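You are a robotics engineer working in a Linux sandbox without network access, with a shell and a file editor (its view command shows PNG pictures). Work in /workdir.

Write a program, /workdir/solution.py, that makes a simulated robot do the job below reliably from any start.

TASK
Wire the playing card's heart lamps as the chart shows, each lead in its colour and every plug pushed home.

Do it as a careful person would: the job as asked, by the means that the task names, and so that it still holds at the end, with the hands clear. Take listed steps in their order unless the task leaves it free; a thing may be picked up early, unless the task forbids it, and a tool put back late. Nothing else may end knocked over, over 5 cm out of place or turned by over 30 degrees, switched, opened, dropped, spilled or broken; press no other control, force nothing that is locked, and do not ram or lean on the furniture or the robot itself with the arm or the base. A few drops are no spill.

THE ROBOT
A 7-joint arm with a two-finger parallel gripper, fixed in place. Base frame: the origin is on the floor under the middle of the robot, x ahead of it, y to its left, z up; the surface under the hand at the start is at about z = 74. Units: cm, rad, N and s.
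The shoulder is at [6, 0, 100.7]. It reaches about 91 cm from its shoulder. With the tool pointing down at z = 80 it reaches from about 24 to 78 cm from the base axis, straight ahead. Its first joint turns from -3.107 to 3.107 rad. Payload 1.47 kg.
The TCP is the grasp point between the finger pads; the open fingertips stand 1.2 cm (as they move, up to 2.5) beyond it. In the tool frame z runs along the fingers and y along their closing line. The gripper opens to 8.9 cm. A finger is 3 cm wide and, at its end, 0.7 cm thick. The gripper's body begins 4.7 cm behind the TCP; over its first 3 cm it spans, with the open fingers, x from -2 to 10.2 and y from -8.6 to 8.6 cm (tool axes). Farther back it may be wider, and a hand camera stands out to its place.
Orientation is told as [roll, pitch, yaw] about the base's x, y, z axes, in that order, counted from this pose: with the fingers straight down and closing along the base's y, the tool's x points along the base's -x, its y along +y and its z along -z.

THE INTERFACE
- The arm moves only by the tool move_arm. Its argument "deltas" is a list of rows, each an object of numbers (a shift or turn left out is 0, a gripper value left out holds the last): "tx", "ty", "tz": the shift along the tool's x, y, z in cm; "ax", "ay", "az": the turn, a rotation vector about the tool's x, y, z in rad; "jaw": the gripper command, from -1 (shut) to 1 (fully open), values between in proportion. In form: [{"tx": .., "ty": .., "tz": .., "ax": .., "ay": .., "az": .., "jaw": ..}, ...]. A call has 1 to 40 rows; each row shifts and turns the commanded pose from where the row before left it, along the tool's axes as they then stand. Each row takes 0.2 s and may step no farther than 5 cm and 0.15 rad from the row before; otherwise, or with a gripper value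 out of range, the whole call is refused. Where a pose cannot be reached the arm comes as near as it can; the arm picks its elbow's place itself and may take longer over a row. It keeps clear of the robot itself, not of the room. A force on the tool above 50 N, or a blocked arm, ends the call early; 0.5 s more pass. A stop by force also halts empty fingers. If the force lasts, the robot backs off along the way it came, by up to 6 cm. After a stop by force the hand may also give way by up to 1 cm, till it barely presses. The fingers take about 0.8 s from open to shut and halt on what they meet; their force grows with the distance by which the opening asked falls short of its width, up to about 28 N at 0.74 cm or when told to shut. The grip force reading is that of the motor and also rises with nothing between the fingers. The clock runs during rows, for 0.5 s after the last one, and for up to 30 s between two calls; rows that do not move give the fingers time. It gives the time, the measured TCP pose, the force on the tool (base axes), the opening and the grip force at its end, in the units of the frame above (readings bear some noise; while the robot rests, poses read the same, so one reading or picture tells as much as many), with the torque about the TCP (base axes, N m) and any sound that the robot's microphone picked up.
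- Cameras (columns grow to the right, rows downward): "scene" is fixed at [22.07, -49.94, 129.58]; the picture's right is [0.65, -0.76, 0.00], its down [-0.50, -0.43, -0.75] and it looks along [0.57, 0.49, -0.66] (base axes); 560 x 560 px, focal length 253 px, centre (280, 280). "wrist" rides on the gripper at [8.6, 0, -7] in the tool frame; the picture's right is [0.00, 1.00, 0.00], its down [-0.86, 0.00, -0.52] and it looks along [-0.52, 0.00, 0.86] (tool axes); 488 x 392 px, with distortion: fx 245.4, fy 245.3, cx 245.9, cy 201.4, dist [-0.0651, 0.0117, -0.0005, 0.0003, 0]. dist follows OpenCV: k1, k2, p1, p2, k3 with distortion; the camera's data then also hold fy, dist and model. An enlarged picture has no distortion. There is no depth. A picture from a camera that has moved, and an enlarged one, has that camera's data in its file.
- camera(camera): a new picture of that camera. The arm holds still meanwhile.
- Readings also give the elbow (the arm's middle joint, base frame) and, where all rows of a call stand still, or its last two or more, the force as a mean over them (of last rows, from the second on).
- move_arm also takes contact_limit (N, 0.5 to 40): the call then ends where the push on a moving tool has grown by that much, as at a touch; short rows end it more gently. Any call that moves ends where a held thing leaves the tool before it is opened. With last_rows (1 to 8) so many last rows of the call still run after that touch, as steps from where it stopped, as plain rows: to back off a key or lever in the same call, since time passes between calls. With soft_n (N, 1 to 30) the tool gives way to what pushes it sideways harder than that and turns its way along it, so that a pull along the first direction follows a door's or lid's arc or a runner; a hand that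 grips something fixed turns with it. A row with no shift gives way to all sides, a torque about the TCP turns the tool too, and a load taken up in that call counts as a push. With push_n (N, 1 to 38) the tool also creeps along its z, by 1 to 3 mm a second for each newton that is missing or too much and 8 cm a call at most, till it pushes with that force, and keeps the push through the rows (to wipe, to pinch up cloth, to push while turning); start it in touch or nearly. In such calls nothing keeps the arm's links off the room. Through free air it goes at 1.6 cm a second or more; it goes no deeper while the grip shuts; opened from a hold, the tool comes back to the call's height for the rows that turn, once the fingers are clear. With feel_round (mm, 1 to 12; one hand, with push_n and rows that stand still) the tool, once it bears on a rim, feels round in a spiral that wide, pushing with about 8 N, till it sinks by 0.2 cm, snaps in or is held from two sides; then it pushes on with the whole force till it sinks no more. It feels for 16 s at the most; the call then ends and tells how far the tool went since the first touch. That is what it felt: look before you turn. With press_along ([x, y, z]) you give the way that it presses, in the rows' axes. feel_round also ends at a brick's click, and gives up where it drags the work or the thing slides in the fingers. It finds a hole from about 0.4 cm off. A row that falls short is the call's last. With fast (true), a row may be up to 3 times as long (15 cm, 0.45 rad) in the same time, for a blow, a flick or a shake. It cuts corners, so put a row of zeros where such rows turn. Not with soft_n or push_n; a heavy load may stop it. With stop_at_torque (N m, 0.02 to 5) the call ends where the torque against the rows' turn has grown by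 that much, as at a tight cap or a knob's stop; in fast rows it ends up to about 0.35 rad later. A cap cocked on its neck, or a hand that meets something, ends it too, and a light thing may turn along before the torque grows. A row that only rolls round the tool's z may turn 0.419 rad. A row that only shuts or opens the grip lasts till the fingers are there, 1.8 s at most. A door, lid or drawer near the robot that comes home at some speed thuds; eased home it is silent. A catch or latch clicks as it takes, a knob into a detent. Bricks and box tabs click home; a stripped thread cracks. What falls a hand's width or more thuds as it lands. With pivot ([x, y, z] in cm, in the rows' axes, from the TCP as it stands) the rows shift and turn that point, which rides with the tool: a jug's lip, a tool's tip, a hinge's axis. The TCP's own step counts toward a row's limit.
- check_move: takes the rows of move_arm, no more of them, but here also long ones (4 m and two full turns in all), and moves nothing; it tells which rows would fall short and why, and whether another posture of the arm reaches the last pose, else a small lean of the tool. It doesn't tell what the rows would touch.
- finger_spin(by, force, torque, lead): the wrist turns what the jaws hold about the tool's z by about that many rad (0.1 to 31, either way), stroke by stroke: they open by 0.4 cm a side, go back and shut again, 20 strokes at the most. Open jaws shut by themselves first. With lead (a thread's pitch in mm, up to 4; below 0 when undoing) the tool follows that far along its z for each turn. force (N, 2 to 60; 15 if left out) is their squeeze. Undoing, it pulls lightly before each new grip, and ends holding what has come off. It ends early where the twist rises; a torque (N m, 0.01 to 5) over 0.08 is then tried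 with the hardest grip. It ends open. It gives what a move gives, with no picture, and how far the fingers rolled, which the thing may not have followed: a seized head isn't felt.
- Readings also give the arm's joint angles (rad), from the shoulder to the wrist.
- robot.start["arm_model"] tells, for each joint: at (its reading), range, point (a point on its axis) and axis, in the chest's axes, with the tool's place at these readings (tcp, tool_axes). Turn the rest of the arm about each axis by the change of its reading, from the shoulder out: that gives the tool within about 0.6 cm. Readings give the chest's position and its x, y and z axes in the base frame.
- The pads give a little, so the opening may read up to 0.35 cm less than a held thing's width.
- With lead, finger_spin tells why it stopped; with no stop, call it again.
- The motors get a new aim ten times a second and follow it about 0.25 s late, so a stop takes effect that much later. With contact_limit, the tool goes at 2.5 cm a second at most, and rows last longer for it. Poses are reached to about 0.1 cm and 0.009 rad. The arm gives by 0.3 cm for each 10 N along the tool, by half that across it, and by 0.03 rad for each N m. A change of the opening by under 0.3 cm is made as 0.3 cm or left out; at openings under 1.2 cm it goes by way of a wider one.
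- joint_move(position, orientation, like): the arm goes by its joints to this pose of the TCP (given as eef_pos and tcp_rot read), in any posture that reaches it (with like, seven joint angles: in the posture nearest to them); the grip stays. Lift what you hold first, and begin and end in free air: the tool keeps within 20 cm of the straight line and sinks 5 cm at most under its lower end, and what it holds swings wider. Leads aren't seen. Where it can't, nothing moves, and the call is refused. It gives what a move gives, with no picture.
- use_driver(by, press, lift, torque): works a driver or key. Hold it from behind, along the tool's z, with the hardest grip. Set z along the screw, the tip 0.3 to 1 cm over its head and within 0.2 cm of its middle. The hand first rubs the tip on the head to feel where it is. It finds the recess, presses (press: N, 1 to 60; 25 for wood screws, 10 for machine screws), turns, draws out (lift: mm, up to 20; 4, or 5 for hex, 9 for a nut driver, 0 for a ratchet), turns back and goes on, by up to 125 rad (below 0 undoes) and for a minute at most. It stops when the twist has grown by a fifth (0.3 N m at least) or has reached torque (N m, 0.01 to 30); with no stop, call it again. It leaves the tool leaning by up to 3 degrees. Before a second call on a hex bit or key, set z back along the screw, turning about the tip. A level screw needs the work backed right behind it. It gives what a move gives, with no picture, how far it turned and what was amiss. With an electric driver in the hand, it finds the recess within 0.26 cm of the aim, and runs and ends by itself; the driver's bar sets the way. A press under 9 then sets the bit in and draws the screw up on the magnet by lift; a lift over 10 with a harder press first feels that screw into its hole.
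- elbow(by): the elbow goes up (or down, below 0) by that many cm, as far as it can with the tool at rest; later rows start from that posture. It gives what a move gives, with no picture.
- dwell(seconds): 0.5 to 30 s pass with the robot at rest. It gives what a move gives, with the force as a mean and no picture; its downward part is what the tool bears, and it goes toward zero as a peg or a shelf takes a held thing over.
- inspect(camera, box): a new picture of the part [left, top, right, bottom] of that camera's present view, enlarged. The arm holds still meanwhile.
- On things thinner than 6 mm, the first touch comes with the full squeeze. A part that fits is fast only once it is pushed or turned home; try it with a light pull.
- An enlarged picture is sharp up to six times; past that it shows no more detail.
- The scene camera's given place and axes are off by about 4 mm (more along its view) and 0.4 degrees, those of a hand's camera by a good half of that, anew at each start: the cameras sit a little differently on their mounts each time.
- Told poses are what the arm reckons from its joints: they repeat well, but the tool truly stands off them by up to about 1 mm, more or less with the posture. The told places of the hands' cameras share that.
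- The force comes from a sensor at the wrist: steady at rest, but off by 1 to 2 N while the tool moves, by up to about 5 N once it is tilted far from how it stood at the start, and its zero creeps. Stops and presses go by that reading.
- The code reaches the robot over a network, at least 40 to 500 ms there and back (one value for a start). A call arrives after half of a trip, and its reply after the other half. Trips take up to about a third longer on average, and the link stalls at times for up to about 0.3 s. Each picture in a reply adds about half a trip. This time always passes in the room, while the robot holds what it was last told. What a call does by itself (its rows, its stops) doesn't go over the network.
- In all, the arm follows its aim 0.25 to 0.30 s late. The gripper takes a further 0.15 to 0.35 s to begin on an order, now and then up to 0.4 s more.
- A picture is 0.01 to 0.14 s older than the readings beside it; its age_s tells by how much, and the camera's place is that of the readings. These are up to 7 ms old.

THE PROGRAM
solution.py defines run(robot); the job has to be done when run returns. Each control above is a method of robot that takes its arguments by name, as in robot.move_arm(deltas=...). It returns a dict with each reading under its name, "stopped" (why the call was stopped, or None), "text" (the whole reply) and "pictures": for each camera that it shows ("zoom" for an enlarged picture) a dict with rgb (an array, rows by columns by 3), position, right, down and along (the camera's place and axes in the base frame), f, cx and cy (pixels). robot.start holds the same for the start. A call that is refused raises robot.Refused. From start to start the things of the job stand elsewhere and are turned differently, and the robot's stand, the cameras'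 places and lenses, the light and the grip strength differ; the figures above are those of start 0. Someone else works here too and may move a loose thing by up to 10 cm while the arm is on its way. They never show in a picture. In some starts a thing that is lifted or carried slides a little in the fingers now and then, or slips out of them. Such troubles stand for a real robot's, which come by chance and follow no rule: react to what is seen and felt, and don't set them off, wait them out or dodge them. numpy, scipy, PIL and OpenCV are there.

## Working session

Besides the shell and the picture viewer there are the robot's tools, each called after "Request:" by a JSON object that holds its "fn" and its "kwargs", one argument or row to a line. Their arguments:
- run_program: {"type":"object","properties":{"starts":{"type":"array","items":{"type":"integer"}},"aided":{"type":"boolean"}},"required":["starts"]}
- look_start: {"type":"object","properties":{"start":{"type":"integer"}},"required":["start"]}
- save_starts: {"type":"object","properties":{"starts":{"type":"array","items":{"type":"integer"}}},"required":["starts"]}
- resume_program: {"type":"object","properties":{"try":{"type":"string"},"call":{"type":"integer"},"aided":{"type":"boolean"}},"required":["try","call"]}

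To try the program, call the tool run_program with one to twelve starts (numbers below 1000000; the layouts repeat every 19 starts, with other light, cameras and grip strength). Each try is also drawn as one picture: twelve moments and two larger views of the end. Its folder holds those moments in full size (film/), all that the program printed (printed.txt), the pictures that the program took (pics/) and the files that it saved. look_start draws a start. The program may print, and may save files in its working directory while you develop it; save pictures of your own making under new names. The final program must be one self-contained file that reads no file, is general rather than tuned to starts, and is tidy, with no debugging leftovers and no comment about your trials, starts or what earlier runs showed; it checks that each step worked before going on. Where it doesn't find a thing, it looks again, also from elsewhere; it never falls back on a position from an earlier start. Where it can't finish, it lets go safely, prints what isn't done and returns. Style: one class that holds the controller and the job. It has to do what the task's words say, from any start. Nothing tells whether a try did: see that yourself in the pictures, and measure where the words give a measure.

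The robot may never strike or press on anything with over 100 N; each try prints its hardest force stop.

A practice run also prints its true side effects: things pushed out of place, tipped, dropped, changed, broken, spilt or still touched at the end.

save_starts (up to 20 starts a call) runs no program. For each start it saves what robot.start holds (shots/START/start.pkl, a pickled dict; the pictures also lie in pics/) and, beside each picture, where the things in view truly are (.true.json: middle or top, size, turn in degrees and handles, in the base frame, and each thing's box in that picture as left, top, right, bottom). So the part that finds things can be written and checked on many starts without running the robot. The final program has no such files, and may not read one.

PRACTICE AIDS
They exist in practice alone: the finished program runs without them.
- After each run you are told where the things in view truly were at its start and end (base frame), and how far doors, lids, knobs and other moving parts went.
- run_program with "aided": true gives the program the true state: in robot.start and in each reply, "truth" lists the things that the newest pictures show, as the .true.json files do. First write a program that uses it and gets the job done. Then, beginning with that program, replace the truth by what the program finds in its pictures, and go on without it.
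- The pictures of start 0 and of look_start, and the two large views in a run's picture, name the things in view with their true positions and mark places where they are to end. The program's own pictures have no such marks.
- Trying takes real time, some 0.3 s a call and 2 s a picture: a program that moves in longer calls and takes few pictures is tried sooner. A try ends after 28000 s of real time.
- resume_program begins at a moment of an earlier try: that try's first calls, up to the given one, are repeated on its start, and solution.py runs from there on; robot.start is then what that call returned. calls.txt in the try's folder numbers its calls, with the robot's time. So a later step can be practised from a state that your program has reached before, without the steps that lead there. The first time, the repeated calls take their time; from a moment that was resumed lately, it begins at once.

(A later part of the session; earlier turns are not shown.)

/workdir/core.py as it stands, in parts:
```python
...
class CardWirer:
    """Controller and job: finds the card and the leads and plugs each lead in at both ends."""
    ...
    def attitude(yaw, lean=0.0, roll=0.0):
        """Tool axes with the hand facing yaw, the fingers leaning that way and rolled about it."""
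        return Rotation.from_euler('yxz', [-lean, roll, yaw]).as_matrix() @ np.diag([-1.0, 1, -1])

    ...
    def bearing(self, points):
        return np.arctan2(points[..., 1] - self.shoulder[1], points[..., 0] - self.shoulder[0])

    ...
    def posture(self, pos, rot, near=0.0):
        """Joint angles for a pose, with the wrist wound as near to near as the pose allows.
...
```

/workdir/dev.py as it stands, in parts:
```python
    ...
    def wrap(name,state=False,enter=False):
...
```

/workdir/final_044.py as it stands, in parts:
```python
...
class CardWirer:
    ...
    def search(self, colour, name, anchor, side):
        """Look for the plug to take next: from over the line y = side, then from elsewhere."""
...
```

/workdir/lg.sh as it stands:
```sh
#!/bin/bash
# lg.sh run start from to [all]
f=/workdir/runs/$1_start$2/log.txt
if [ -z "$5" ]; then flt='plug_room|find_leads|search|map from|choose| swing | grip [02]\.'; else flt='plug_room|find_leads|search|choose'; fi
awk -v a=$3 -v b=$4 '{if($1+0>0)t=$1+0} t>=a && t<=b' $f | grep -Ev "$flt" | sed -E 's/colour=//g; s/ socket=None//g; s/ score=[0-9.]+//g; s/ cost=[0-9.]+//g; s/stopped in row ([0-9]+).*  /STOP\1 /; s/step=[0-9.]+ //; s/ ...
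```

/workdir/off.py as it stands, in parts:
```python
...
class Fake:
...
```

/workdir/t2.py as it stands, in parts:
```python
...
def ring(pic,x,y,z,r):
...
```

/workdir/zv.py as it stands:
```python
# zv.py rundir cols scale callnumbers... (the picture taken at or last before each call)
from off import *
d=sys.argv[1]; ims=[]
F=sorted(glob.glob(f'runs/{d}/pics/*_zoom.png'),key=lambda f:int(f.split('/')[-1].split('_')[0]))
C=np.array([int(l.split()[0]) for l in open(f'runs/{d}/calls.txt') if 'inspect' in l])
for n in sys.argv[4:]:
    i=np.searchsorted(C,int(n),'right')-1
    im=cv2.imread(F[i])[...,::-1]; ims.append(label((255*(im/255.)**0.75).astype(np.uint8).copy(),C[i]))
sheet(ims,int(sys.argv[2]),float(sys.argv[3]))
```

```bash
cd /workdir && cat runs/044_start96/pics/499_zoom.json; echo; cat > t54.py <<'EOF'
import glob,sys,numpy as np
d=sys.argv[1]
F=sorted(int(f.split('/')[-1].split('_')[0]) for f in glob.glob(f'runs/{d}/pics/*_zoom.png'))
L=[l.split() for l in open(f'runs/{d}/calls.txt')]
C=[int(l[0]) for l in L if l[3]=='inspect']
o=[]
for i in range(1,len(C)):
    if C[i]>int(sys.argv[2]): break
    k=''.join(l[3][0] for l in L[C[i-1]:C[i]-1])
    e=(F[i]-F[i-1])-(C[i]-C[i-1])
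    if 'm' in k and (e or len(k)>1): o.append(f'{C[i]}:{k}+{e}')
print(' '.join(o))
EOF
python3 t54.py 044_start96 460; echo; python3 t54.py 047_start96 460
```

```text
{"position": [53.51, -29.78, 91.31], "right": [-0.0004, 1.0, 0.0009], "down": [0.8552, -0.0002, 0.5183], "along": [0.5183, 0.001, -0.8552], "f": 778.6, "cx": 243.6, "cy": 235.7, "age_s": 0.029}
14:jmdddd+2 22:mmmmmmj+2 35:mj+1 37:m+1 50:mmmmmmmmmmmj+4 57:mj+1 65:mmm+1 67:m+1 71:mmm+2 76:mmmm+0 86:mmmmmmmmj+2 95:mj+1 110:mmmmmmmmmj+2 117:mj+1 125:mmm+1 131:mem+1 136:mmmm+0 146:mmmmmmmmj+1 155:mj+0 170:mmmmmmmmmmmj+2 177:mj+0 181:m+1 185:mmm+0 191:mem+1 196:mmmm+0 206:mmmmmmmmj+1 215:mj+0 217:m+1 230:mmmmmmmmmmmj+1 237:mj+0 245:mmm+1 251:mem+1 256:mmmm+0 266:mmmmmmmmj+1 275:mj+0 283:mmm+1 288:mm+0 293:mmmm+0 303:mmmmmmmmj+1 312:mj+1 320:mmm+0 325:mm+1 330:mmmm+0 340:mmmmmmmmj+0 349:mj+0 357:mmm+0 363:mem+1 368:mmmm+0 378:mmmmmmmmj+0 387:mj+0 395:mmm+0 401:mem+1 406:mmmm+0 416:mmmmmmmmj+0 425:mj+1 440:mmmmmmmmmmmj+0 447:mj+1 458:mmmmmm+0

14:jmdddd+2 22:mmmmmmj+3 35:mj+1 37:m+1 50:mmmmmmmmmmmj+4 57:mj+1 65:mmm+2 71:mmm+2 76:mmmm+0 86:mmmmmmmmj+3 95:mj+1 110:mmmmmmmmmj+2 117:mj+1 125:mmm+1 131:mem+1 136:mmmm+0 146:mmmmmmmmj+1 155:mj+0 170:mmmmmmmmmmmj+2 177:mj+0 179:m+1 192:mmmmmmmmmmmj+1 199:mj+0 203:m+1 207:mmm+0 213:mem+1 218:mmmm+0 228:mmmmmmmmj+1 237:mj+0 252:mmmmmmmmmmmj+2 259:mj+0 267:mmm+0 269:m+1 272:mm+0 277:mmmm+0 287:mmmmmmmmj+1 296:mj+1 304:mmm+0 309:mm+1 314:mmmm+0 324:mmmmmmmmj+1 333:mj+0 341:mmm+0 346:mm+1 351:mmmm+0 361:mmmmmmmmj+0 370:mj+0 378:mmm+0 384:mem+1 389:mmmm+0 399:mmmmmmmmj+0 408:mj+0 416:mmm+0 422:mem+0 427:mmmm+1 437:mmmmmmmmj+0 446:mj+0
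```

```bash
cd /workdir && cat > solution.py <<'EOF'
def run(robot):
    print(robot.start['text'])
EOF
sed -n 92,110p runs/044_start96/calls.txt | tr '\n' ';'
```

```text
92 199.1 s inspect;93 203.2 s move_arm;94 206.7 s joint_move;95 207.0 s inspect;96 208.5 s joint_move;97 209.0 s inspect;98 212.8 s move_arm;99 213.2 s inspect;100 214.4 s move_arm;101 216.9 s move_arm;102 218.3 s move_arm;103 220.0 s move_arm;104 222.5 s move_arm;105 224.1 s move_arm;106 225.4 s move_arm;107 230.5 s move_arm;108 231.9 s move_arm;109 235.5 s joint_move;110 235.8 s inspect;
```

Request:
{"fn": "resume_program", "kwargs": {
  "try": "044_start96",
  "call": 106
}}

```text
start 96: the program ran to its end; ended at 226 s after 0 calls; force stops 0; side effects: none; picture: runs/048_start96/film.png
truly, at the start (base frame, cm): red lead middle [46.4, 28.2, 74.2]; red plug middle [58.3, 30.0, 74.6], turned -92.0 degrees; red plug middle [58.2, 25.6, 74.6], turned -92.0 degrees; blue lead middle [70.3, -28.2, 74.2]; blue plug middle [82.0, -23.9, 74.6], turned -91.0 degrees; blue plug middle [81.9, -28.2, 74.6], turned -91.0 degrees; green lead middle [52.6, -38.5, 74.2]; green plug middle [63.9, -33.6, 74.6], turned -77.0 degrees; green plug middle [64.9, -37.9, 74.6], turned -77.0 degrees; green lead middle [61.6, -56.1, 74.2]; green plug middle [70.9, -48.8, 74.6], turned -53.0 degrees; green plug middle [73.5, -52.3, 74.6], turned -53.0 degrees; green lead middle [54.2, 24.7, 74.3]; green plug middle [65.4, 24.6, 74.6], turned -84.0 degrees; green plug middle [65.9, 20.2, 74.6], turned -84.0 degrees; green lead middle [69.1, 25.0, 74.3]
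truly, at the end (base frame, cm): red lead middle [46.3, 28.2, 74.2]; red plug middle [58.3, 30.0, 74.6], turned -92.0 degrees; red plug middle [58.0, 25.3, 74.6], turned -95.0 degrees; blue lead middle [70.3, -28.2, 74.2]; blue plug middle [82.0, -23.9, 74.6], turned -91.0 degrees; blue plug middle [81.9, -28.2, 74.6], turned -91.0 degrees; green lead middle [52.6, -38.5, 74.2]; green plug middle [63.9, -33.6, 74.6], turned -77.0 degrees; green plug middle [64.9, -37.9, 74.6], turned -77.0 degrees; green lead middle [61.6, -56.1, 74.2]; green plug middle [70.9, -48.8, 74.6], turned -53.0 degrees; green plug middle [73.5, -52.3, 74.6], turned -53.0 degrees; green lead middle [49.7, 0.5, 74.9]; green plug middle [48.1, 22.5, 74.6], turned 3.0 degrees; green lead middle [36.9, 10.9, 74.2]; green plug middle [43.6, 20.5, 74.6], turned -51.0 degrees
clock: 225.4
eef_pos: [48.23, 22.89, 77.15]
tcp_rot: [-0.009, 0.004, 1.311]
force: [-0.3, 0.0, 0.4]
mean force: [-0.2, -1.05, 0.54]
ft_torque: [0.01, -0.04, 0.0]
opening: 2.24
gripper_force: 0.0
joint angles: [0.506, 0.358, -0.007, 2.208, -0.01, 0.571, 2.339]
elbow: [19.3, 7.29, 126.31]
joints allow a turn about the tool's z of: [1.396, -6.109]
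chest position: [-0.0, -0.02, 100.7]
chest axes: [[1.0, 0.0, 0.0], [0.0, 1.0, 0.0], [0.0, 0.0, 1.0]]
```

Request:
{"fn": "resume_program", "kwargs": {
  "try": "044_start96",
  "call": 259
}}

```text
start 96: the program ran to its end; ended at 522 s after 0 calls; force stops 1, the hardest at 50 N; side effects: card green lead b is still touched; picture: runs/049_start96/film.png
truly, at the start (base frame, cm): red lead middle [46.4, 28.2, 74.2]; red plug middle [58.3, 30.0, 74.6], turned -92.0 degrees; red plug middle [58.2, 25.6, 74.6], turned -92.0 degrees; blue lead middle [70.3, -28.2, 74.2]; blue plug middle [82.0, -23.9, 74.6], turned -91.0 degrees; blue plug middle [81.9, -28.2, 74.6], turned -91.0 degrees; green lead middle [52.6, -38.5, 74.2]; green plug middle [63.9, -33.6, 74.6], turned -77.0 degrees; green plug middle [64.9, -37.9, 74.6], turned -77.0 degrees; green lead middle [61.6, -56.1, 74.2]; green plug middle [70.9, -48.8, 74.6], turned -53.0 degrees; green plug middle [73.5, -52.3, 74.6], turned -53.0 degrees; green lead middle [54.2, 24.7, 74.3]; green plug middle [65.4, 24.6, 74.6], turned -84.0 degrees; green plug middle [65.9, 20.2, 74.6], turned -84.0 degrees; green lead middle [69.1, 25.0, 74.3]
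truly, at the end (base frame, cm): red lead middle [46.3, 28.2, 74.2]; blue lead middle [70.3, -28.2, 74.2]; blue plug middle [82.0, -23.9, 74.6], turned -91.0 degrees; blue plug middle [81.9, -28.2, 74.6], turned -91.0 degrees; green lead middle [52.6, -38.5, 74.2]; green plug middle [63.9, -33.6, 74.6], turned -77.0 degrees; green plug middle [64.9, -37.9, 74.6], turned -77.0 degrees; green lead middle [61.6, -56.1, 74.2]; green plug middle [70.9, -48.8, 74.6], turned -53.0 degrees; green plug middle [73.5, -52.3, 74.6], turned -53.0 degrees; green lead middle [49.1, -0.3, 74.9]; green lead middle [53.3, 13.9, 76.1]; green plug middle [70.7, 14.3, 76.1], turned -90.0 degrees; wiring chart middle [92.8, 1.4, 87.3], turned -87.0 degrees
clock: 521.4
eef_pos: [69.92, 14.28, 78.05]
tcp_rot: [-0.004, 0.03, 0.005]
force: [-20.5, -3.9, 3.4]
mean force: [-12.94, -2.32, 2.04]
ft_torque: [-0.02, 0.19, -0.1]
opening: 1.16
gripper_force: 27.8
joint angles: [-0.161, 0.974, 0.597, 1.26, -0.546, 1.1, -2.656]
elbow: [32.8, -1.31, 113.61]
joints allow a turn about the tool's z of: [6.283, -0.524]
chest position: [-0.05, -0.03, 100.7]
chest axes: [[1.0, 0.0, 0.0005], [0.0, 1.0, 0.0001], [-0.0005, -0.0001, 1.0]]
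heard: snap
stops so far: 1, the hardest at 50 N
```

Request:
{"fn": "resume_program", "kwargs": {
  "try": "044_start96",
  "call": 189
}}

```text
start 96: the program ran to its end; ended at 382 s after 0 calls; force stops 0; side effects: card green lead a is still touched; picture: runs/050_start96/film.png
truly, at the start (base frame, cm): red lead middle [46.4, 28.2, 74.2]; red plug middle [58.3, 30.0, 74.6], turned -92.0 degrees; red plug middle [58.2, 25.6, 74.6], turned -92.0 degrees; blue lead middle [70.3, -28.2, 74.2]; blue plug middle [82.0, -23.9, 74.6], turned -91.0 degrees; blue plug middle [81.9, -28.2, 74.6], turned -91.0 degrees; green lead middle [52.6, -38.5, 74.2]; green plug middle [63.9, -33.6, 74.6], turned -77.0 degrees; green plug middle [64.9, -37.9, 74.6], turned -77.0 degrees; green lead middle [61.6, -56.1, 74.2]; green plug middle [70.9, -48.8, 74.6], turned -53.0 degrees; green plug middle [73.5, -52.3, 74.6], turned -53.0 degrees; green lead middle [54.2, 24.7, 74.3]; green plug middle [65.4, 24.6, 74.6], turned -84.0 degrees; green plug middle [65.9, 20.2, 74.6], turned -84.0 degrees; green lead middle [69.1, 25.0, 74.3]
truly, at the end (base frame, cm): red lead middle [46.3, 28.2, 74.2]; red plug middle [58.3, 30.0, 74.6], turned -92.0 degrees; red plug middle [58.0, 25.3, 74.6], turned -95.0 degrees; blue lead middle [70.3, -28.2, 74.2]; blue plug middle [82.0, -23.9, 74.6], turned -91.0 degrees; blue plug middle [81.9, -28.2, 74.6], turned -91.0 degrees; green lead middle [52.6, -38.5, 74.2]; green plug middle [63.9, -33.6, 74.6], turned -77.0 degrees; green plug middle [64.9, -37.9, 74.6], turned -77.0 degrees; green lead middle [61.6, -56.1, 74.2]; green plug middle [70.9, -48.8, 74.6], turned -53.0 degrees; green plug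 middle [73.5, -52.3, 74.6], turned -53.0 degrees; green lead middle [49.1, -0.3, 74.9]; green plug middle [55.2, 14.3, 76.0], turned -90.0 degrees; green lead middle [38.1, 10.5, 76.1]; green plug middle [51.7, 10.7, 81.0], turned -90.0 degrees
clock: 381.8
eef_pos: [50.64, 10.56, 82.89]
tcp_rot: [0.082, -0.002, 0.0]
force: [-0.3, 0.1, -0.1]
ft_torque: [-0.02, -0.04, -0.01]
opening: 1.12
gripper_force: 27.4
joint angles: [1.337, 0.41, -1.166, 2.248, 0.649, 0.819, 2.875]
elbow: [13.83, 12.09, 126.7]
chest position: [-0.0, -0.02, 100.7]
chest axes: [[1.0, 0.0, 0.0], [0.0, 1.0, 0.0], [0.0, 0.0, 1.0]]
```

Request:
{"fn": "resume_program", "kwargs": {
  "try": "044_start96",
  "call": 244
}}

```text
start 96: the program ran to its end; ended at 484 s after 0 calls; force stops 0; side effects: card green lead b is still touched; picture: runs/051_start96/film.png
truly, at the start (base frame, cm): red lead middle [46.4, 28.2, 74.2]; red plug middle [58.3, 30.0, 74.6], turned -92.0 degrees; red plug middle [58.2, 25.6, 74.6], turned -92.0 degrees; blue lead middle [70.3, -28.2, 74.2]; blue plug middle [82.0, -23.9, 74.6], turned -91.0 degrees; blue plug middle [81.9, -28.2, 74.6], turned -91.0 degrees; green lead middle [52.6, -38.5, 74.2]; green plug middle [63.9, -33.6, 74.6], turned -77.0 degrees; green plug middle [64.9, -37.9, 74.6], turned -77.0 degrees; green lead middle [61.6, -56.1, 74.2]; green plug middle [70.9, -48.8, 74.6], turned -53.0 degrees; green plug middle [73.5, -52.3, 74.6], turned -53.0 degrees; green lead middle [54.2, 24.7, 74.3]; green plug middle [65.4, 24.6, 74.6], turned -84.0 degrees; green plug middle [65.9, 20.2, 74.6], turned -84.0 degrees; green lead middle [69.1, 25.0, 74.3]
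truly, at the end (base frame, cm): red lead middle [46.3, 28.2, 74.2]; blue lead middle [70.3, -28.2, 74.2]; blue plug middle [82.0, -23.9, 74.6], turned -91.0 degrees; blue plug middle [81.9, -28.2, 74.6], turned -91.0 degrees; green lead middle [52.6, -38.5, 74.2]; green plug middle [63.9, -33.6, 74.6], turned -77.0 degrees; green plug middle [64.9, -37.9, 74.6], turned -77.0 degrees; green lead middle [61.6, -56.1, 74.2]; green plug middle [70.9, -48.8, 74.6], turned -53.0 degrees; green plug middle [73.5, -52.3, 74.6], turned -53.0 degrees; green lead middle [49.1, -0.3, 74.9]; green plug middle [55.2, -18.3, 76.0], turned -91.0 degrees; green lead middle [39.1, 10.6, 74.5]; green plug middle [40.4, -0.2, 74.6], turned -93.0 degrees
clock: 484.3
eef_pos: [39.22, -0.2, 76.52]
tcp_rot: [0.002, -0.007, -0.051]
force: [-0.4, 0.0, 0.9]
mean force: [-0.62, -0.59, 1.05]
ft_torque: [0.03, -0.09, 0.0]
opening: 1.16
gripper_force: 27.8
joint angles: [1.66, -0.038, -1.688, 2.752, -0.098, 0.379, -3.028]
elbow: [11.3, -1.31, 130.01]
joints allow a turn about the tool's z of: [6.109, -0.698]
chest position: [-0.0, -0.02, 100.7]
chest axes: [[1.0, 0.0, 0.0], [0.0, 1.0, 0.0], [0.0, 0.0, 1.0]]
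```

Request:
{"fn": "resume_program", "kwargs": {
  "try": "044_start96",
  "call": 258
}}

```text
start 96: the program ran to its end; ended at 518 s after 0 calls; force stops 0; side effects: card green lead b is still touched; picture: runs/052_start96/film.png
truly, at the start (base frame, cm): red lead middle [46.4, 28.2, 74.2]; red plug middle [58.3, 30.0, 74.6], turned -92.0 degrees; red plug middle [58.2, 25.6, 74.6], turned -92.0 degrees; blue lead middle [70.3, -28.2, 74.2]; blue plug middle [82.0, -23.9, 74.6], turned -91.0 degrees; blue plug middle [81.9, -28.2, 74.6], turned -91.0 degrees; green lead middle [52.6, -38.5, 74.2]; green plug middle [63.9, -33.6, 74.6], turned -77.0 degrees; green plug middle [64.9, -37.9, 74.6], turned -77.0 degrees; green lead middle [61.6, -56.1, 74.2]; green plug middle [70.9, -48.8, 74.6], turned -53.0 degrees; green plug middle [73.5, -52.3, 74.6], turned -53.0 degrees; green lead middle [54.2, 24.7, 74.3]; green plug middle [65.4, 24.6, 74.6], turned -84.0 degrees; green plug middle [65.9, 20.2, 74.6], turned -84.0 degrees; green lead middle [69.1, 25.0, 74.3]
truly, at the end (base frame, cm): red lead middle [46.3, 28.2, 74.2]; blue lead middle [70.3, -28.2, 74.2]; blue plug middle [82.0, -23.9, 74.6], turned -91.0 degrees; blue plug middle [81.9, -28.2, 74.6], turned -91.0 degrees; green lead middle [52.6, -38.5, 74.2]; green plug middle [63.9, -33.6, 74.6], turned -77.0 degrees; green plug middle [64.9, -37.9, 74.6], turned -77.0 degrees; green lead middle [61.6, -56.1, 74.2]; green plug middle [70.9, -48.8, 74.6], turned -53.0 degrees; green plug middle [73.5, -52.3, 74.6], turned -53.0 degrees; green lead middle [49.1, -0.3, 74.9]; green lead middle [52.5, 13.6, 76.0]; green plug middle [69.3, 14.2, 75.9], turned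 -90.0 degrees; wiring chart middle [92.8, 1.4, 87.3], turned -87.0 degrees
clock: 517.9
eef_pos: [68.02, 14.14, 77.87]
tcp_rot: [-0.002, 0.016, 0.002]
force: [-0.7, 0.1, 0.6]
ft_torque: [0.01, -0.04, 0.0]
opening: 1.16
gripper_force: 27.4
joint angles: [-0.22, 0.909, 0.63, 1.41, -0.572, 1.025, -2.611]
elbow: [31.83, -2.61, 115.4]
joints allow a turn about the tool's z of: [6.283, -0.524]
chest position: [-0.0, -0.02, 100.7]
chest axes: [[1.0, 0.0, 0.0], [0.0, 1.0, 0.0], [0.0, 0.0, 1.0]]
stopped in row 8: the force on the tool changed by as much as was asked; the commanded pose now lies on the row's line, as far along as the tool got
```

```bash
cd /workdir && python3 zv.py 044_start96 3 0.7 241 245 247 251 256 266
```

```text
(no output)
```

View /workdir/tmp/m.png

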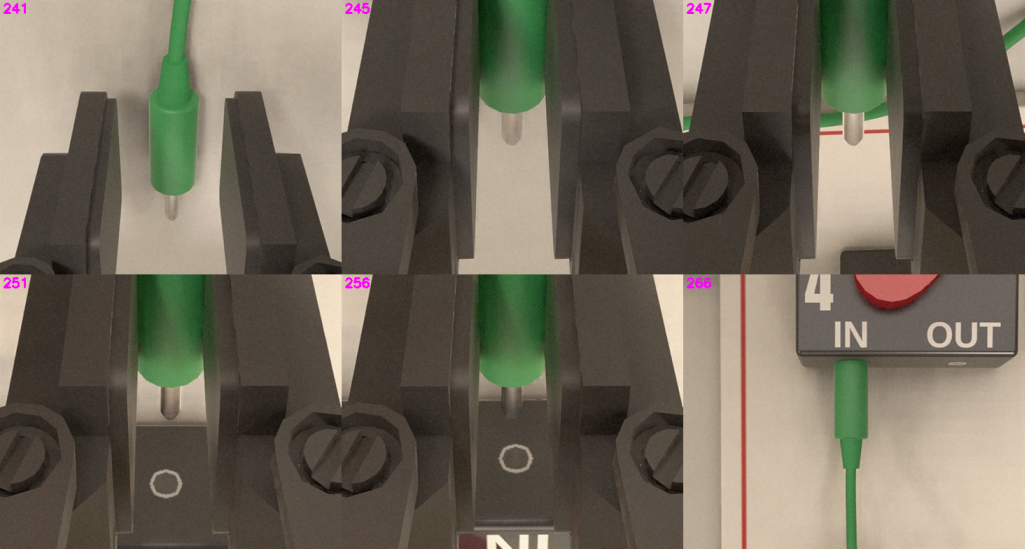

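```bash
cd /workdir && cp final_044.py solution.py && cat > t55.py <<'EOF'
import glob,re,numpy as np,collections
R=[]
for f in sorted(glob.glob('runs/0[34][0-9]_start*/log.txt')):
    if int(f[5:8])<32: continue
    cur=None
    for l in open(f):
        if '>push_home' in l: cur=dict(f=f[5:-8],t=l.split()[0],L=[],g=l.split()[-1]); continue
        if cur is None: continue
        if ' push_home ->' in l or '!push_home' in l: cur['ok']=l.split()[-1]; R.append(cur); cur=None; continue
        m=re.search(r' (move|press) (\S+).* @ (\[[^\]]*\]) F (\[[^\]]*\])',l)
        if m: cur['L'].append((m.group(1),m.group(2),eval(m.group(3)),eval(m.group(4)),'SNAP' in l,'-> False' in l))
print(len(R))
run=[]
for c in R:
    i=next((k for k,x in enumerate(c['L']) if x[0]=='press'),None)
    if i is None: continue
    a,b=c['L'][i-1],c['L'][i]
    gone=a[2][0]-c['L'][i-2][2][0]
    run.append((gone,-a[3][0],b[2][0]-a[2][0],a[5],b[4],len(c['L'])-i,c['ok']=='True'))
    if gone<0.55 or not b[4]: print(c['f'],c['t'],c['g'],np.round(run[-1],2))
run=np.array(run,float); print(np.round(np.percentile(run[:,:3],[1,10,50,90,99],axis=0),2), run[:,3:].mean(0))
EOF
python3 t55.py | tail -60
```

```text
042_start69 785 False [0.55 1.   0.81 1.   1.   2.   1.  ]
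042_start69 1148 False [ 0.43 -1.2   1.34  1.    1.    2.    1.  ]
043_start70 725 False [0.55 1.6  0.77 1.   1.   2.   1.  ]
043_start71 690 False [0.55 0.8  0.75 1.   1.   2.   1.  ]
043_start71 759 False [0.55 1.   0.75 1.   1.   2.   1.  ]
043_start72 806 False [0.32 1.1  0.98 1.   1.   2.   1.  ]
043_start72 866 False [0.52 2.4  0.77 1.   1.   2.   1.  ]
043_start74 849 False [0.47 1.7  0.82 1.   1.   2.   1.  ]
043_start74 922 False [0.52 1.5  0.8  1.   1.   2.   1.  ]
043_start75 748 False [0.54 5.9  0.74 0.   1.   2.   1.  ]
043_start75 822 False [0.33 0.5  0.97 1.   1.   2.   1.  ]
043_start76 676 False [ 0.27 -0.4   0.98  1.    1.    2.    1.  ]
043_start76 741 False [0.54 1.2  0.76 1.   1.   2.   1.  ]
043_start76 1206 False [ 0.33 -0.4   1.33  1.    1.    2.    1.  ]
043_start77 654 False [0.47 2.   0.79 1.   1.   2.   1.  ]
043_start77 723 False [0.5  1.5  0.75 1.   1.   2.   1.  ]
043_start78 814 False [0.45 0.8  0.86 1.   1.   2.   1.  ]
043_start79 717 False [0.32 0.4  1.01 1.   1.   2.   1.  ]
043_start79 790 False [0.53 1.6  0.78 1.   1.   2.   1.  ]
043_start80 870 False [0.47 1.3  0.8  1.   1.   2.   1.  ]
043_start80 1057 False [0.74 4.6  0.44 0.   0.   3.   1.  ]
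043_start85 728 False [0.51 1.7  0.75 1.   1.   2.   1.  ]
043_start85 871 False [0.54 2.4  0.77 1.   1.   2.   1.  ]
047_start100 95 False [0.33 0.3  1.29 1.   1.   2.   1.  ]
047_start100 265 False [0.33 0.8  1.32 1.   1.   2.   1.  ]
047_start100 332 False [0.08 0.4  0.1  1.   0.   1.   0.  ]
047_start100 345 True [0.36 0.7  0.96 1.   0.   4.   1.  ]
047_start100 491 False [0.25 0.3  1.37 1.   1.   2.   1.  ]
047_start100 692 False [0.25 0.3  0.1  1.   0.   1.   0.  ]
047_start100 709 True [0.24 0.2  1.1  1.   1.   3.   1.  ]
047_start100 777 False [0.16 0.3  0.08 1.   0.   1.   0.  ]
047_start100 791 True [0.4  1.7  1.06 1.   1.   3.   1.  ]
047_start100 933 False [ 0.29 -0.4   1.36  1.    1.    2.    1.  ]
047_start100 1160 False [0.41 0.5  1.3  1.   1.   2.   1.  ]
047_start100 1224 False [ 0.26 -0.3   1.35  1.    1.    2.    1.  ]
047_start100 1292 False [ 0.24 -0.3   1.42  1.    1.    2.    1.  ]
047_start115 647 False [0.46 1.5  0.84 1.   1.   2.   1.  ]
047_start115 1086 False [0.43 0.1  1.38 1.   1.   2.   1.  ]
047_start119 771 False [0.36 0.1  1.01 1.   1.   2.   1.  ]
047_start119 842 False [0.49 1.7  0.84 1.   1.   2.   1.  ]
047_start119 1192 False [0.42 0.1  0.75 1.   0.   4.   1.  ]
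047_start134 742 False [0.54 1.5  0.76 1.   1.   2.   1.  ]
047_start134 1296 False [0.73 2.   0.57 1.   0.   3.   1.  ]
047_start81 808 False [0.48 0.9  0.78 1.   1.   2.   1.  ]
047_start93 750 False [ 0.25 -0.8   1.03  1.    1.    2.    1.  ]
047_start93 814 False [0.46 1.2  0.8  1.   1.   2.   1.  ]
047_start94 778 False [0.52 1.8  0.8  1.   1.   2.   1.  ]
047_start94 857 False [0.54 1.8  0.77 1.   1.   2.   1.  ]
047_start95 775 False [0.54 0.9  0.77 1.   1.   2.   1.  ]
047_start95 844 False [0.52 1.2  0.79 1.   1.   2.   1.  ]
047_start96 434 False [0.44 0.7  1.28 1.   1.   2.   1.  ]
047_start96 784 False [0.29 0.2  1.02 1.   1.   2.   1.  ]
047_start96 860 False [ 0.38 -0.2   1.04  1.    1.    2.    1.  ]
047_start97 768 False [ 0.32 -0.5   1.    1.    1.    2.    1.  ]
047_start97 846 False [0.51 0.5  0.8  1.   1.   2.   1.  ]
[[ 0.26 -0.4   0.54]
 [ 0.46  0.7   0.79]
 [ 0.7   4.3   1.03]
 [ 0.76  5.3   1.08]
 [ 0.8   5.9   1.36]] [0.35092725 0.9743224  2.02853067 0.99429387]
```

```bash
cd /workdir && W=200 ./lg.sh 047 96 420 440 all | head -20; echo; W=200 ./lg.sh 047 100 318 362 all | cut -c1-190 | head -50; grep -h "fit_fingers" runs/047_start*/log.txt | cut -c1-100; grep -l feel_round runs/0*/log.txt | wc -l; grep -h feel_round runs/0*/log.txt | cut -c1-170 | tail -30
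```

```text
422 move [50.65,10.51,83.01] <rot -0.00 -0.00> limit=5 -> True @ [50.59,10.41,83.17] F [-0.6,-0.1,0.3] o 1.16 j [-0.84,3.05] #210
424 >insert 3 OUT
424 >find_socket 3 OUT
427 move [50.72,10.5,77.98] <rot -0.00 -0.01> limit=5 -> True @ [50.73,10.43,78.01] F [-0.5,-0.1,0.1] o 1.16 j [-1.0,2.76] #212
427 find_rim <pic 67> -> [-0.51,0.0,1.96]
427 find_ring <pic 67> [56.3,10.67,75.99] green -> [56.3,10.69,75.83]
429 move [52.32,10.52,78.52] <rot -0.00 -0.01> limit=5 -> True @ [52.34,10.46,78.54] F [-0.5,-0.3,0.2] o 1.16 j [-0.99,2.76] #214
431 move [53.83,10.5,78.53] <rot 0.00 -0.01> limit=2.50 -> False @ [52.83,10.49,78.49] F [-1.0,0.0,-0.1] o 1.16 j [-0.98,2.76] STOP7 #215
433 move [53.83,10.5,78.53] <rot 0.00 -0.01> limit=2.50 -> False @ [52.84,10.51,78.54] F [-1.7,-0.2,-0.1] o 1.16 j [-0.98,2.76] STOP3 #216
433 touch [1.0,0,0.0] 1.50 -> True @ [52.84,10.51,78.54] F [-1.7,-0.2,-0.1] o 1.16 j [-0.98,2.76] STOP3 #216
433 depth [56.3,10.69,75.83] -> -0.17
434 move [51.74,10.52,77.96] <rot -0.00 -0.01> limit=5 -> True @ [51.8,10.47,77.96] F [-0.2,-0.1,0.0] o 1.16 j [-0.98,2.75] #217
434 find_ring <pic 68> [56.13,10.69,75.97] green -> [56.13,10.67,75.95]
434 find_socket -> [56.13,10.67,75.95]
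434 >push_home [56.13,10.67,75.95] False
436 move [52.54,10.5,77.99] <rot -0.00 -0.01> limit=5 -> True @ [52.57,10.44,77.97] F [-0.3,-0.2,0.1] o 1.16 j [-0.97,2.76] #219
438 move [53.45,10.48,77.98] limit=6 -> False @ [53.01,10.51,77.98] F [-0.7,0.4,0.7] o 1.16 j [-0.96,2.76] STOP8 #220

320 move [66.55,9.16,82.97] <rot -0.00 -0.00> limit=5 -> True @ [66.55,9.17,82.92] F [-0.5,0.7,0.6] o 1.15 j [-0.43,3.07] #183
321 >insert 4 IN
321 >find_socket 4 IN
324 move [66.55,9.15,77.99] <rot -0.00 -0.01> limit=5 -> True @ [66.43,9.04,77.85] F [0.5,0.5,0.7] o 1.15 j [-0.68,2.91] #185
324 find_rim <pic 60> -> [-0.58,0.01,1.94]
324 find_ring <pic 60> [72.2,9.21,76.01] green -> [72.2,9.41,75.45]
325 move [68.15,9.35,78.13] <rot -0.00 -0.01> limit=5 -> True @ [68.12,9.37,78.02] F [-0.4,0.5,0.3] o 1.15 j [-0.67,2.92] #187
327 move [69.64,9.36,78.08] <rot 0.01 -0.01> limit=2.50 -> False @ [68.35,9.31,78.04] F [-0.9,-0.2,0.1] o 1.15 j [-0.67,2.92] STOP4 #188
328 move [69.64,9.36,78.08] <rot 0.01 -0.01> limit=2.50 -> False @ [68.46,9.27,77.97] F [-0.7,-0.4,-0.3] o 1.15 j [-0.67,2.92] STOP4 #189
329 move [69.64,9.36,78.08] <rot 0.01 -0.01> limit=2.50 -> False @ [68.46,9.29,77.98] F [-1.0,-1.3,-0.3] o 1.15 j [-0.67,2.93] STOP3 #190
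330 move [69.64,9.36,78.08] <rot 0.01 -0.01> limit=2.50 -> False @ [68.52,9.28,77.97] F [-1.0,-0.8,-0.2] o 1.15 j [-0.67,2.92] STOP3 #191
330 touch [1.0,0,0.0] 1.50 -> True @ [68.52,9.28,77.97] F [-1.0,-0.8,-0.2] o 1.15 j [-0.67,2.92] STOP3 #191
330 depth [72.2,9.41,75.45] -> -0.33
332 move [67.42,9.35,77.69] <rot -0.00 -0.01> limit=5 -> True @ [67.4,9.4,77.76] F [-0.1,0.5,0.4] o 1.15 j [-0.67,2.92] #192
332 find_ring <pic 61> [71.87,9.41,75.71] green -> [71.87,9.37,75.63]
332 find_socket -> [71.87,9.37,75.63]
332 >push_home [71.87,9.37,75.63] False
333 move [68.22,9.31,77.66] <rot -0.00 -0.01> limit=5 -> True @ [68.18,9.35,77.78] F [-0.3,0.8,0.6] o 1.15 j [-0.67,2.93] #194
334 move [69.1,9.33,77.71] limit=6 -> False @ [68.26,9.36,77.79] F [-0.4,0.5,0.5] o 1.15 j [-0.67,2.93] STOP4 #195
336 press 18 -> None @ [68.36,9.37,77.68] F [-20.2,-0.3,4.7] o 1.15 j [-0.66,2.94] #196
336 depth [71.87,9.37,75.63] -> -0.20
336 depth [71.87,9.37,75.63] -> -0.20
336 depth [71.87,9.37,75.63] -> -0.20
336 push_home -> False
336 depth [71.87,9.37,75.63] -> -0.20
338 move [67.96,9.37,77.68] -> True @ [67.97,9.34,77.72] F [0.1,0.7,0.0] o 1.15 j [-0.67,2.93] #197
338 >find_socket 4 IN
340 move [66.55,9.15,77.99] <rot -0.00 -0.01> limit=5 -> True @ [66.58,9.12,77.94] F [0.2,0.7,0.5] o 1.15 j [-0.68,2.92] #198
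340 find_rim <pic 62> -> [-0.62,0.0,1.94]
340 find_pin <pic 62> -> None
 held {green centre=[-0.62,0.0,1.94] rise=0.05 tip=[-3.45,0,1.86] roll=0.02 end=[60.9,33.03,74.59]}
340 find_ring <pic 62> [72.2,9.21,76.01] green -> [72.2,9.35,75.39]
341 move [68.18,9.3,78.17] <rot -0.00 -0.07> limit=5 -> True @ [68.18,9.22,78.19] F [-0.6,-0.2,0.4] o 1.15 j [-0.66,2.95] #200
343 move [69.68,9.27,78.18] <rot 0.00 -0.07> limit=2.50 -> False @ [68.49,9.34,78.1] F [-1.0,0.7,0.4] o 1.15 j [-0.66,2.95] STOP5 #201
344 move [69.68,9.27,78.18] <rot 0.00 -0.07> limit=2.50 -> False @ [68.45,9.35,78.14] F [-1.1,0.7,-0.1] o 1.15 j [-0.66,2.95] STOP2 #202
344 touch [1.0,0,0.0] 1.50 -> True @ [68.45,9.35,78.14] F [-1.1,0.7,-0.1] o 1.15 j [-0.66,2.95] STOP2 #202
344 depth [72.2,9.35,75.39] -> -0.43
345 move [67.35,9.3,77.82] <rot -0.00 -0.07> limit=5 -> True @ [67.37,9.29,77.91] F [0.2,0.7,0.6] o 1.15 j [-0.66,2.94] #203
345 find_ring <pic 63> [71.77,9.35,75.74] green -> [71.77,9.39,75.72]
345 find_socket -> [71.77,9.39,75.72]
345 >push_home [71.77,9.39,75.72] True
346 move [68.15,9.34,77.85] <rot -0.00 -0.07> limit=5 -> True @ [68.14,9.27,77.88] F [-0.6,0.7,0.2] o 1.15 j [-0.65,2.95] #205
348 move [69.05,9.31,77.86] limit=6 -> False @ [68.5,9.3,77.88] F [-0.7,0.4,0.5] o 1.15 j [-0.65,2.95] STOP8 #206
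348 depth [71.77,9.39,75.72] -> 0.05
351 press 20 (0.00,0.00,0.00) feel_round=3 -> None @ [69.46,9.31,78.15] F [-1.8,0.5,-0.5] o 1.15 j [-0.63,3.0] STOP3 #207
353 press 18 -> None @ [69.56,9.29,78.11] F [-19.5,0.1,3.8] o 1.12 j [-0.62,3.01] #208
353 depth [71.77,9.39,75.72] -> 0.91
355 press 19 (0.02,0.02,0.02,0.02,-0.04,-0.04) -> None @ [70.0,9.31,77.92] F [-8.5,0.6,-2.5] o 1.12 j [-0.62,3.02] SNAP #209
356 press 18 (0.00,0.00,0.00) -> None @ [70.06,9.31,77.95] F [-19.8,0.4,1.1] o 1.12 j [-0.61,3.02] #210
356 depth [71.77,9.39,75.72] -> 1.39
16   fit_fingers <pic 4> 4.000 -> ([-0.04, -0.06, -0.33],0.640)
18   fit_fingers <pic 4> 3.990 -> ([0.03, 0.14, 0.06],0.653)
20   fit_fingers <pic 4> 4.000 -> ([-0.42, 0.05, 0.59],0.686)
22   fit_fingers <pic 4> 4.010 -> ([-0.42, -0.08, 0.74],0.688)
20   fit_fingers <pic 4> 4.010 -> ([-0.01, 0.16, -0.12],0.655)
16   fit_fingers <pic 4> 4.000 -> ([-0.25, 0.16, 0.62],0.687)
19   fit_fingers <pic 4> 4.000 -> ([0.15, -0.1, 0.07],0.633)
20   fit_fingers <pic 4> 4.000 -> ([0.64, 0.24, -0.5],0.627)
20   fit_fingers <pic 4> 4.010 -> ([0.15, -0.08, -0.24],0.650)
21   fit_fingers <pic 4> 4.010 -> ([-0.06, 0.11, 0.46],0.679)
5
806       press 20 (0.000,0.000,0.000) feel_round=3 -> None @ [54.03, 7.15, 78.0] F [-0.1, -0.4, -0.6] o 1.12 j [0.91, -2.56] stopped in row 3: it sank and bears again, o
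1214       press 20 (0.000,0.000,0.000) feel_round=3 -> None @ [69.67, -9.72, 77.65] F [1.8, -1.1, -0.2] o 1.12 j [-0.54, 2.73] stopped in row 3: it sank and bears again,
843       press 20 (0.000,0.000,0.000) feel_round=3 -> None @ [54.39, -2.72, 77.98] F [-0.7, 0.0, -1.3] o 1.16 j [0.92, -2.74] stopped in row 3: it sank and bears again, 
955       press 20 (0.000,0.000,0.000) feel_round=3 -> None @ [69.49, -3.3, 78.27] F [-0.1, 0.3, -0.5] o 1.12 j [-0.31, 2.94] stopped in row 3: it sank and bears again, o
1000       press 20 (0.000,0.000,0.000) feel_round=3 -> None @ [69.7, -3.27, 78.18] F [-8.8, 2.7, 0.2] o 1.12 j [-0.33, 2.93]   #483
1123       press 20 (0.000,0.000,0.000) feel_round=3 -> None @ [70.0, -3.29, 78.0] F [0.1, 0.3, -1.2] o 1.16 j [-0.29, 2.95] stopped in row 3: it sank and bears again, or
1010       press 20 (0.000,0.000,0.000) feel_round=3 -> None @ [54.8, -11.71, 77.78] F [-0.9, -0.9, -0.6] o 1.12 j [-0.29, 2.81] stopped in row 3: it sank and bears again
1193       press 20 (0.000,0.000,0.000) feel_round=3 -> None @ [53.57, -11.66, 78.39] F [-0.3, -1.3, -0.2] o 1.12 j [0.02, 2.93] stopped in row 3: it sank and bears again
351       press 20 (0.000,0.000,0.000) feel_round=3 -> None @ [69.46, 9.31, 78.15] F [-1.8, 0.5, -0.5] o 1.15 j [-0.63, 3.0] stopped in row 3: it sank and bears again, or
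715       press 20 (0.000,0.000,0.000) feel_round=3 -> None @ [54.24, -2.8, 78.16] F [-1.0, 1.1, -0.4] o 1.15 j [0.93, -2.75] stopped in row 3: it sank and bears again, o
798       press 20 (0.000,0.000,0.000) feel_round=3 -> None @ [69.78, -3.38, 78.07] F [-1.3, 0.9, 0.5] o 1.15 j [-0.25, 2.97] stopped in row 3: it sank and bears again, o
```

```bash
cd /workdir && cat > t56.py <<'EOF'
import glob,re,numpy as np
R=[]
for f in sorted(glob.glob('runs/0[34][0-9]_start*/log.txt')):
    if int(f[5:8])<32: continue
    T=open(f).read()
    m=re.findall(r'fit_fingers .* -> \((\[.*\]),',T)
    if not m: continue
    sh=np.array(eval(m[-1]))
    rings=np.array([eval(x) for x in re.findall(r'find_socket -> (\[.*\])',T)])
    if len(rings)<8: continue
    G=[];Z=[];cur=None
    for l in T.split('\n'):
        if '>push_home' in l: cur=[]; continue
        if cur is None: continue
        if ' push_home ->' in l or '!push_home' in l:
            i=next((k for k,x in enumerate(cur) if x[0]=='press'),None)
            if i: G.append(cur[i-1][1][0]-cur[i-2][1][0]); Z.append(cur[i-1][1][2]-cur[i-2][1][2])
            cur=None; continue
        m=re.search(r' (move|press) \S+.* @ (\[[^\]]*\])',l)
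        if m: cur.append((m.group(1),eval(m.group(2))))
    ray=np.array([-0.6,0,0.8]); perp=np.array([0.8,0,0.6])
    x=rings[:,0]; dx=np.median(np.where(x<64,x-55.9,x-71.45))
    R.append((f[5:-8],sh@ray,sh@perp,sh[1],np.median(rings[:,2])-76,dx,np.mean(np.array(G)<0.45),np.median(Z)))
R.sort(key=lambda r:r[4])
for r in R[:8]+R[-6:]: print(r[0].ljust(13),np.round(r[1:],2))
A=np.array([r[1:] for r in R]); print(len(A),'mean',A.mean(0).round(2),'sd',A.std(0).round(2)); print(np.corrcoef(A.T).round(2))
EOF
python3 t56.py
```

```text
042_start67   [-0.44 -0.22 -0.1  -0.23  0.09  0.42  0.05]
047_start100  [-0.24 -0.23 -0.06 -0.22  0.28  0.87  0.03]
032_start36   [-0.17 -0.2  -0.   -0.17  0.17  0.58  0.05]
036_start54   [-0.06 -0.02 -0.11 -0.13  0.24  0.08  0.01]
043_start76   [ 0.16  0.27  0.09 -0.13  0.13  0.17 -0.01]
036_start52   [-0.25  0.2  -0.1  -0.1   0.1   0.    0.01]
032_start42   [-0.13  0.23  0.16 -0.09  0.24  0.17  0.  ]
042_start58   [-0.14  0.32 -0.09 -0.09  0.17  0.08  0.05]
043_start73   [ 0.27  0.11  0.07  0.03  0.19  0.   -0.08]
042_start66   [-0.34  0.14 -0.21  0.03  0.25  0.   -0.1 ]
042_start68   [-0.72  0.21  0.02  0.03  0.18  0.   -0.06]
036_start51   [-0.67  0.06  0.03  0.04  0.2   0.   -0.08]
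042_start63   [-0.21 -0.11 -0.18  0.04  0.18  0.   -0.07]
036_start49   [ 0.17  0.21 -0.03  0.05  0.23  0.   -0.05]
58 mean [-0.    0.12 -0.01 -0.04  0.19  0.08 -0.02] sd [0.32 0.14 0.14 0.06 0.05 0.15 0.04]
[[ 1.    0.24  0.    0.08  0.02 -0.1   0.06]
 [ 0.24  1.   -0.19  0.37 -0.08 -0.54 -0.15]
 [ 0.   -0.19  1.   -0.05  0.06  0.16  0.1 ]
 [ 0.08  0.37 -0.05  1.    0.15 -0.74 -0.74]
 [ 0.02 -0.08  0.06  0.15  1.    0.13  0.03]
 [-0.1  -0.54  0.16 -0.74  0.13  1.    0.51]
 [ 0.06 -0.15  0.1  -0.74  0.03  0.51  1.  ]]
```

```bash
cd /workdir && cat > t57.py <<'EOF'
from off import *
import re
R=[]
for f in sorted(glob.glob('runs/0[34][0-9]_start*/log.txt')):
    if int(f[5:8])<32: continue
    T=open(f).read()
    m=re.search(r'touch \[-0.0, -0.0, -1.0\] 4 -> True @ (\[[^\]]*\])',T)
    if not m: continue
    table=eval(m.group(1))[2]-2.54; cur=None; name=None; rise=0
    for l in T.split('\n'):
        m=re.search(r'>find_socket (.*)',l)
        if m: name=m.group(1)
        m=re.search(r'held \{.* rise=(\S+)',l)
        if m: rise=float(m.group(1))
        m=re.search(r'>push_home (\[.*\])',l)
        if m: cur=[]; ring=eval(m.group(1)); continue
        if cur is None: continue
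        if ' push_home ->' in l or '!push_home' in l:
            i=next((k for k,x in enumerate(cur) if x[0]=='press'),None)
            if i: R.append((name in('battery','controller POWER'),ring[2]-table-2,cur[i-1][1][0]-cur[i-2][1][0],cur[i][2],l.endswith('True'),rise,cur[i-2][1][2]-table,table,ring[0]>64))
            cur=None; continue
        m=re.search(r' (move|press) \S+.* @ (\[[^\]]*\])',l)
        if m: cur.append((m.group(1),eval(m.group(2)),'SNAP' in l))
R=np.array(R,float); print(len(R),'table',R[:,7].mean(),R[:,7].std())
for red in (0,1):
    print('red' if red else 'green/blue')
    A=R[R[:,0]==red]
    for lo,hi in zip([-1,-.25,-.18,-.12,-.06,0,.06,.12,.18],[-.25,-.18,-.12,-.06,0,.06,.12,.18,1]):
        B=A[(A[:,1]>=lo)&(A[:,1]<hi)]
        if len(B): print(f'  dz {lo:5.2f}..{hi:5.2f} n {len(B):3d} early {np.mean(B[:,2]<0.45):.2f} gone {B[:,2].mean():.2f} first-snap {B[:,3].mean():.2f} ok {B[:,4].mean():.2f} rise {B[:,5].mean():.3f} toolz {B[:,6].mean():.2f} back {B[:,8].mean():.2f}')
EOF
python3 t57.py
```

```text
700 table 73.99041428571428 0.022103000996724645
green/blue
  dz -1.00..-0.25 n   5 early 0.60 gone 0.43 first-snap 0.60 ok 0.80 rise 0.059 toolz 3.85 back 0.80
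  dz -0.25..-0.18 n  11 early 0.55 gone 0.51 first-snap 0.91 ok 1.00 rise 0.013 toolz 3.84 back 0.45
  dz -0.18..-0.12 n  36 early 0.33 gone 0.56 first-snap 0.97 ok 1.00 rise 0.003 toolz 3.89 back 0.47
  dz -0.12..-0.06 n 114 early 0.04 gone 0.68 first-snap 0.97 ok 1.00 rise -0.003 toolz 3.95 back 0.53
  dz -0.06.. 0.00 n 220 early 0.02 gone 0.71 first-snap 0.99 ok 1.00 rise -0.007 toolz 3.99 back 0.51
  dz  0.00.. 0.06 n 170 early 0.00 gone 0.71 first-snap 0.98 ok 1.00 rise -0.005 toolz 4.04 back 0.45
  dz  0.06.. 0.12 n  25 early 0.00 gone 0.72 first-snap 1.00 ok 1.00 rise -0.004 toolz 4.08 back 0.64
  dz  0.12.. 0.18 n   1 early 1.00 gone 0.38 first-snap 0.00 ok 1.00 rise -0.004 toolz 4.21 back 0.00
red
  dz -1.00..-0.25 n   2 early 1.00 gone 0.25 first-snap 0.50 ok 0.50 rise -0.016 toolz 3.78 back 1.00
  dz -0.25..-0.18 n   6 early 0.83 gone 0.34 first-snap 0.83 ok 0.83 rise -0.006 toolz 3.83 back 0.33
  dz -0.18..-0.12 n  12 early 0.50 gone 0.41 first-snap 1.00 ok 1.00 rise -0.007 toolz 3.89 back 0.25
  dz -0.12..-0.06 n  47 early 0.26 gone 0.47 first-snap 1.00 ok 1.00 rise -0.008 toolz 3.94 back 0.55
  dz -0.06.. 0.00 n  32 early 0.03 gone 0.52 first-snap 1.00 ok 1.00 rise -0.011 toolz 3.98 back 0.50
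  dz  0.00.. 0.06 n  19 early 0.05 gone 0.54 first-snap 1.00 ok 1.00 rise -0.009 toolz 4.04 back 0.53
```

```bash
cd /workdir && cat > t58.py <<'EOF'
from off import *
import re
R=[]
for f in sorted(glob.glob('runs/0[34][0-9]_start*/log.txt')):
    if int(f[5:8])<32: continue
    s=int(f.split('start')[1].split('/')[0]); w=None
    L=open(f).read().split('\n')
    for i,l in enumerate(L):
        m=re.search(r' move (\[[^\]]*\]) <rot (\S+) (\S+)> step=0.500 limit=5 -> True @ (\[[^\]]*\])',l)
        if not m: continue
        goal,at=np.array(eval(m.group(1))),np.array(eval(m.group(4))); yaw,lean=float(m.group(2)),float(m.group(3))
        miss=np.linalg.norm(goal-at)
        if miss>0.4 or (lean<-0.4 and 'find_cable' in L[i+1]):
            w=w or CardWirer(Fake(s%19))
            j=w.posture(goal,w.attitude(yaw,lean))
            R.append((miss,f[5:-8],l.split()[0],goal.round(1),yaw,lean,None if j is None else j.round(2),round(float(w.wrap(yaw-w.bearing(goal)-np.pi)),2)))
for r in R:
    if r[0]>0.4: print(round(r[0],1),*r[1:])
ok=[r for r in R if r[0]<=0.4 and r[6] is not None]
print(len(ok))
for r in sorted(ok,key=lambda r:-abs(r[7])*abs(r[5]))[:12]: print('ok',*r[1:])
print(CardWirer(Fake(0)).arm.range.round(2).tolist())
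EOF
python3 t58.py
```

```text
6.4 047_start115 1119 [ 56.1 -55.6  78.4] -2.53 -0.6 None 1.45
5.7 047_start115 1121 [ 56.1 -55.6  78. ] -2.53 -0.6 None 1.45
6.6 047_start134 1171 [ 56.2 -55.5  78.4] -2.51 -0.6 None 1.47
6.5 047_start134 1173 [ 56.3 -55.5  78. ] -2.51 -0.6 None 1.47
5.7 047_start96 1271 [ 56.2 -55.7  78.4] -2.54 -0.6 None 1.44
5.6 047_start96 1273 [ 56.2 -55.7  78. ] -2.54 -0.6 None 1.44
9
ok 042_start58 1181 [ 57.7 -54.8  78.4] -2.76 -0.6 [-0.97  1.25  0.    0.72  0.66  1.13 -1.63] 1.2
ok 047_start134 1202 [ 58.  -54.5  78.4] -2.76 -0.6 [-0.96  1.24  0.    0.73  0.66  1.12 -1.63] 1.19
ok 047_start115 1146 [ 57.9 -54.6  78.4] -2.8 -0.6 [-0.96  1.2   0.    0.81  0.67  1.06 -1.61] 1.15
ok 043_start77 1525 [ 59.8 -54.   78.4] -2.79 -0.6 [-0.94  1.27  0.    0.69  0.65  1.1  -1.57] 1.14
ok 047_start96 1302 [ 58.2 -54.7  78.4] -2.82 -0.6 [-0.95  1.2   0.    0.81  0.67  1.05 -1.6 ] 1.13
ok 042_start59 1058 [ 65.  -43.6  78.5] -2.39 -0.45 [-0.77  1.3   0.    0.57  0.47  1.28 -1.66] 1.39
ok 043_start72 900 [ 63.8 -45.2  78.4] -2.42 -0.45 [-0.8   1.3   0.    0.56  0.47  1.28 -1.66] 1.39
ok 032_start48 1042 [ 57.8 -53.   78.4] -2.63 -0.45 [-0.93  1.28  0.    0.61  0.48  1.23 -1.59] 1.31
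ok 032_start39 1333 [ 58.1 -54.8  78.4] -2.75 -0.45 [-0.93  1.37  0.    0.45  0.46  1.24 -1.46] 1.2
[[-3.05, 3.05], [-2.02, 2.06], [-3.05, 3.05], [-0.05, 3.16], [-3.05, 3.05], [-1.66, 3.11], [-3.05, 3.05]]
```

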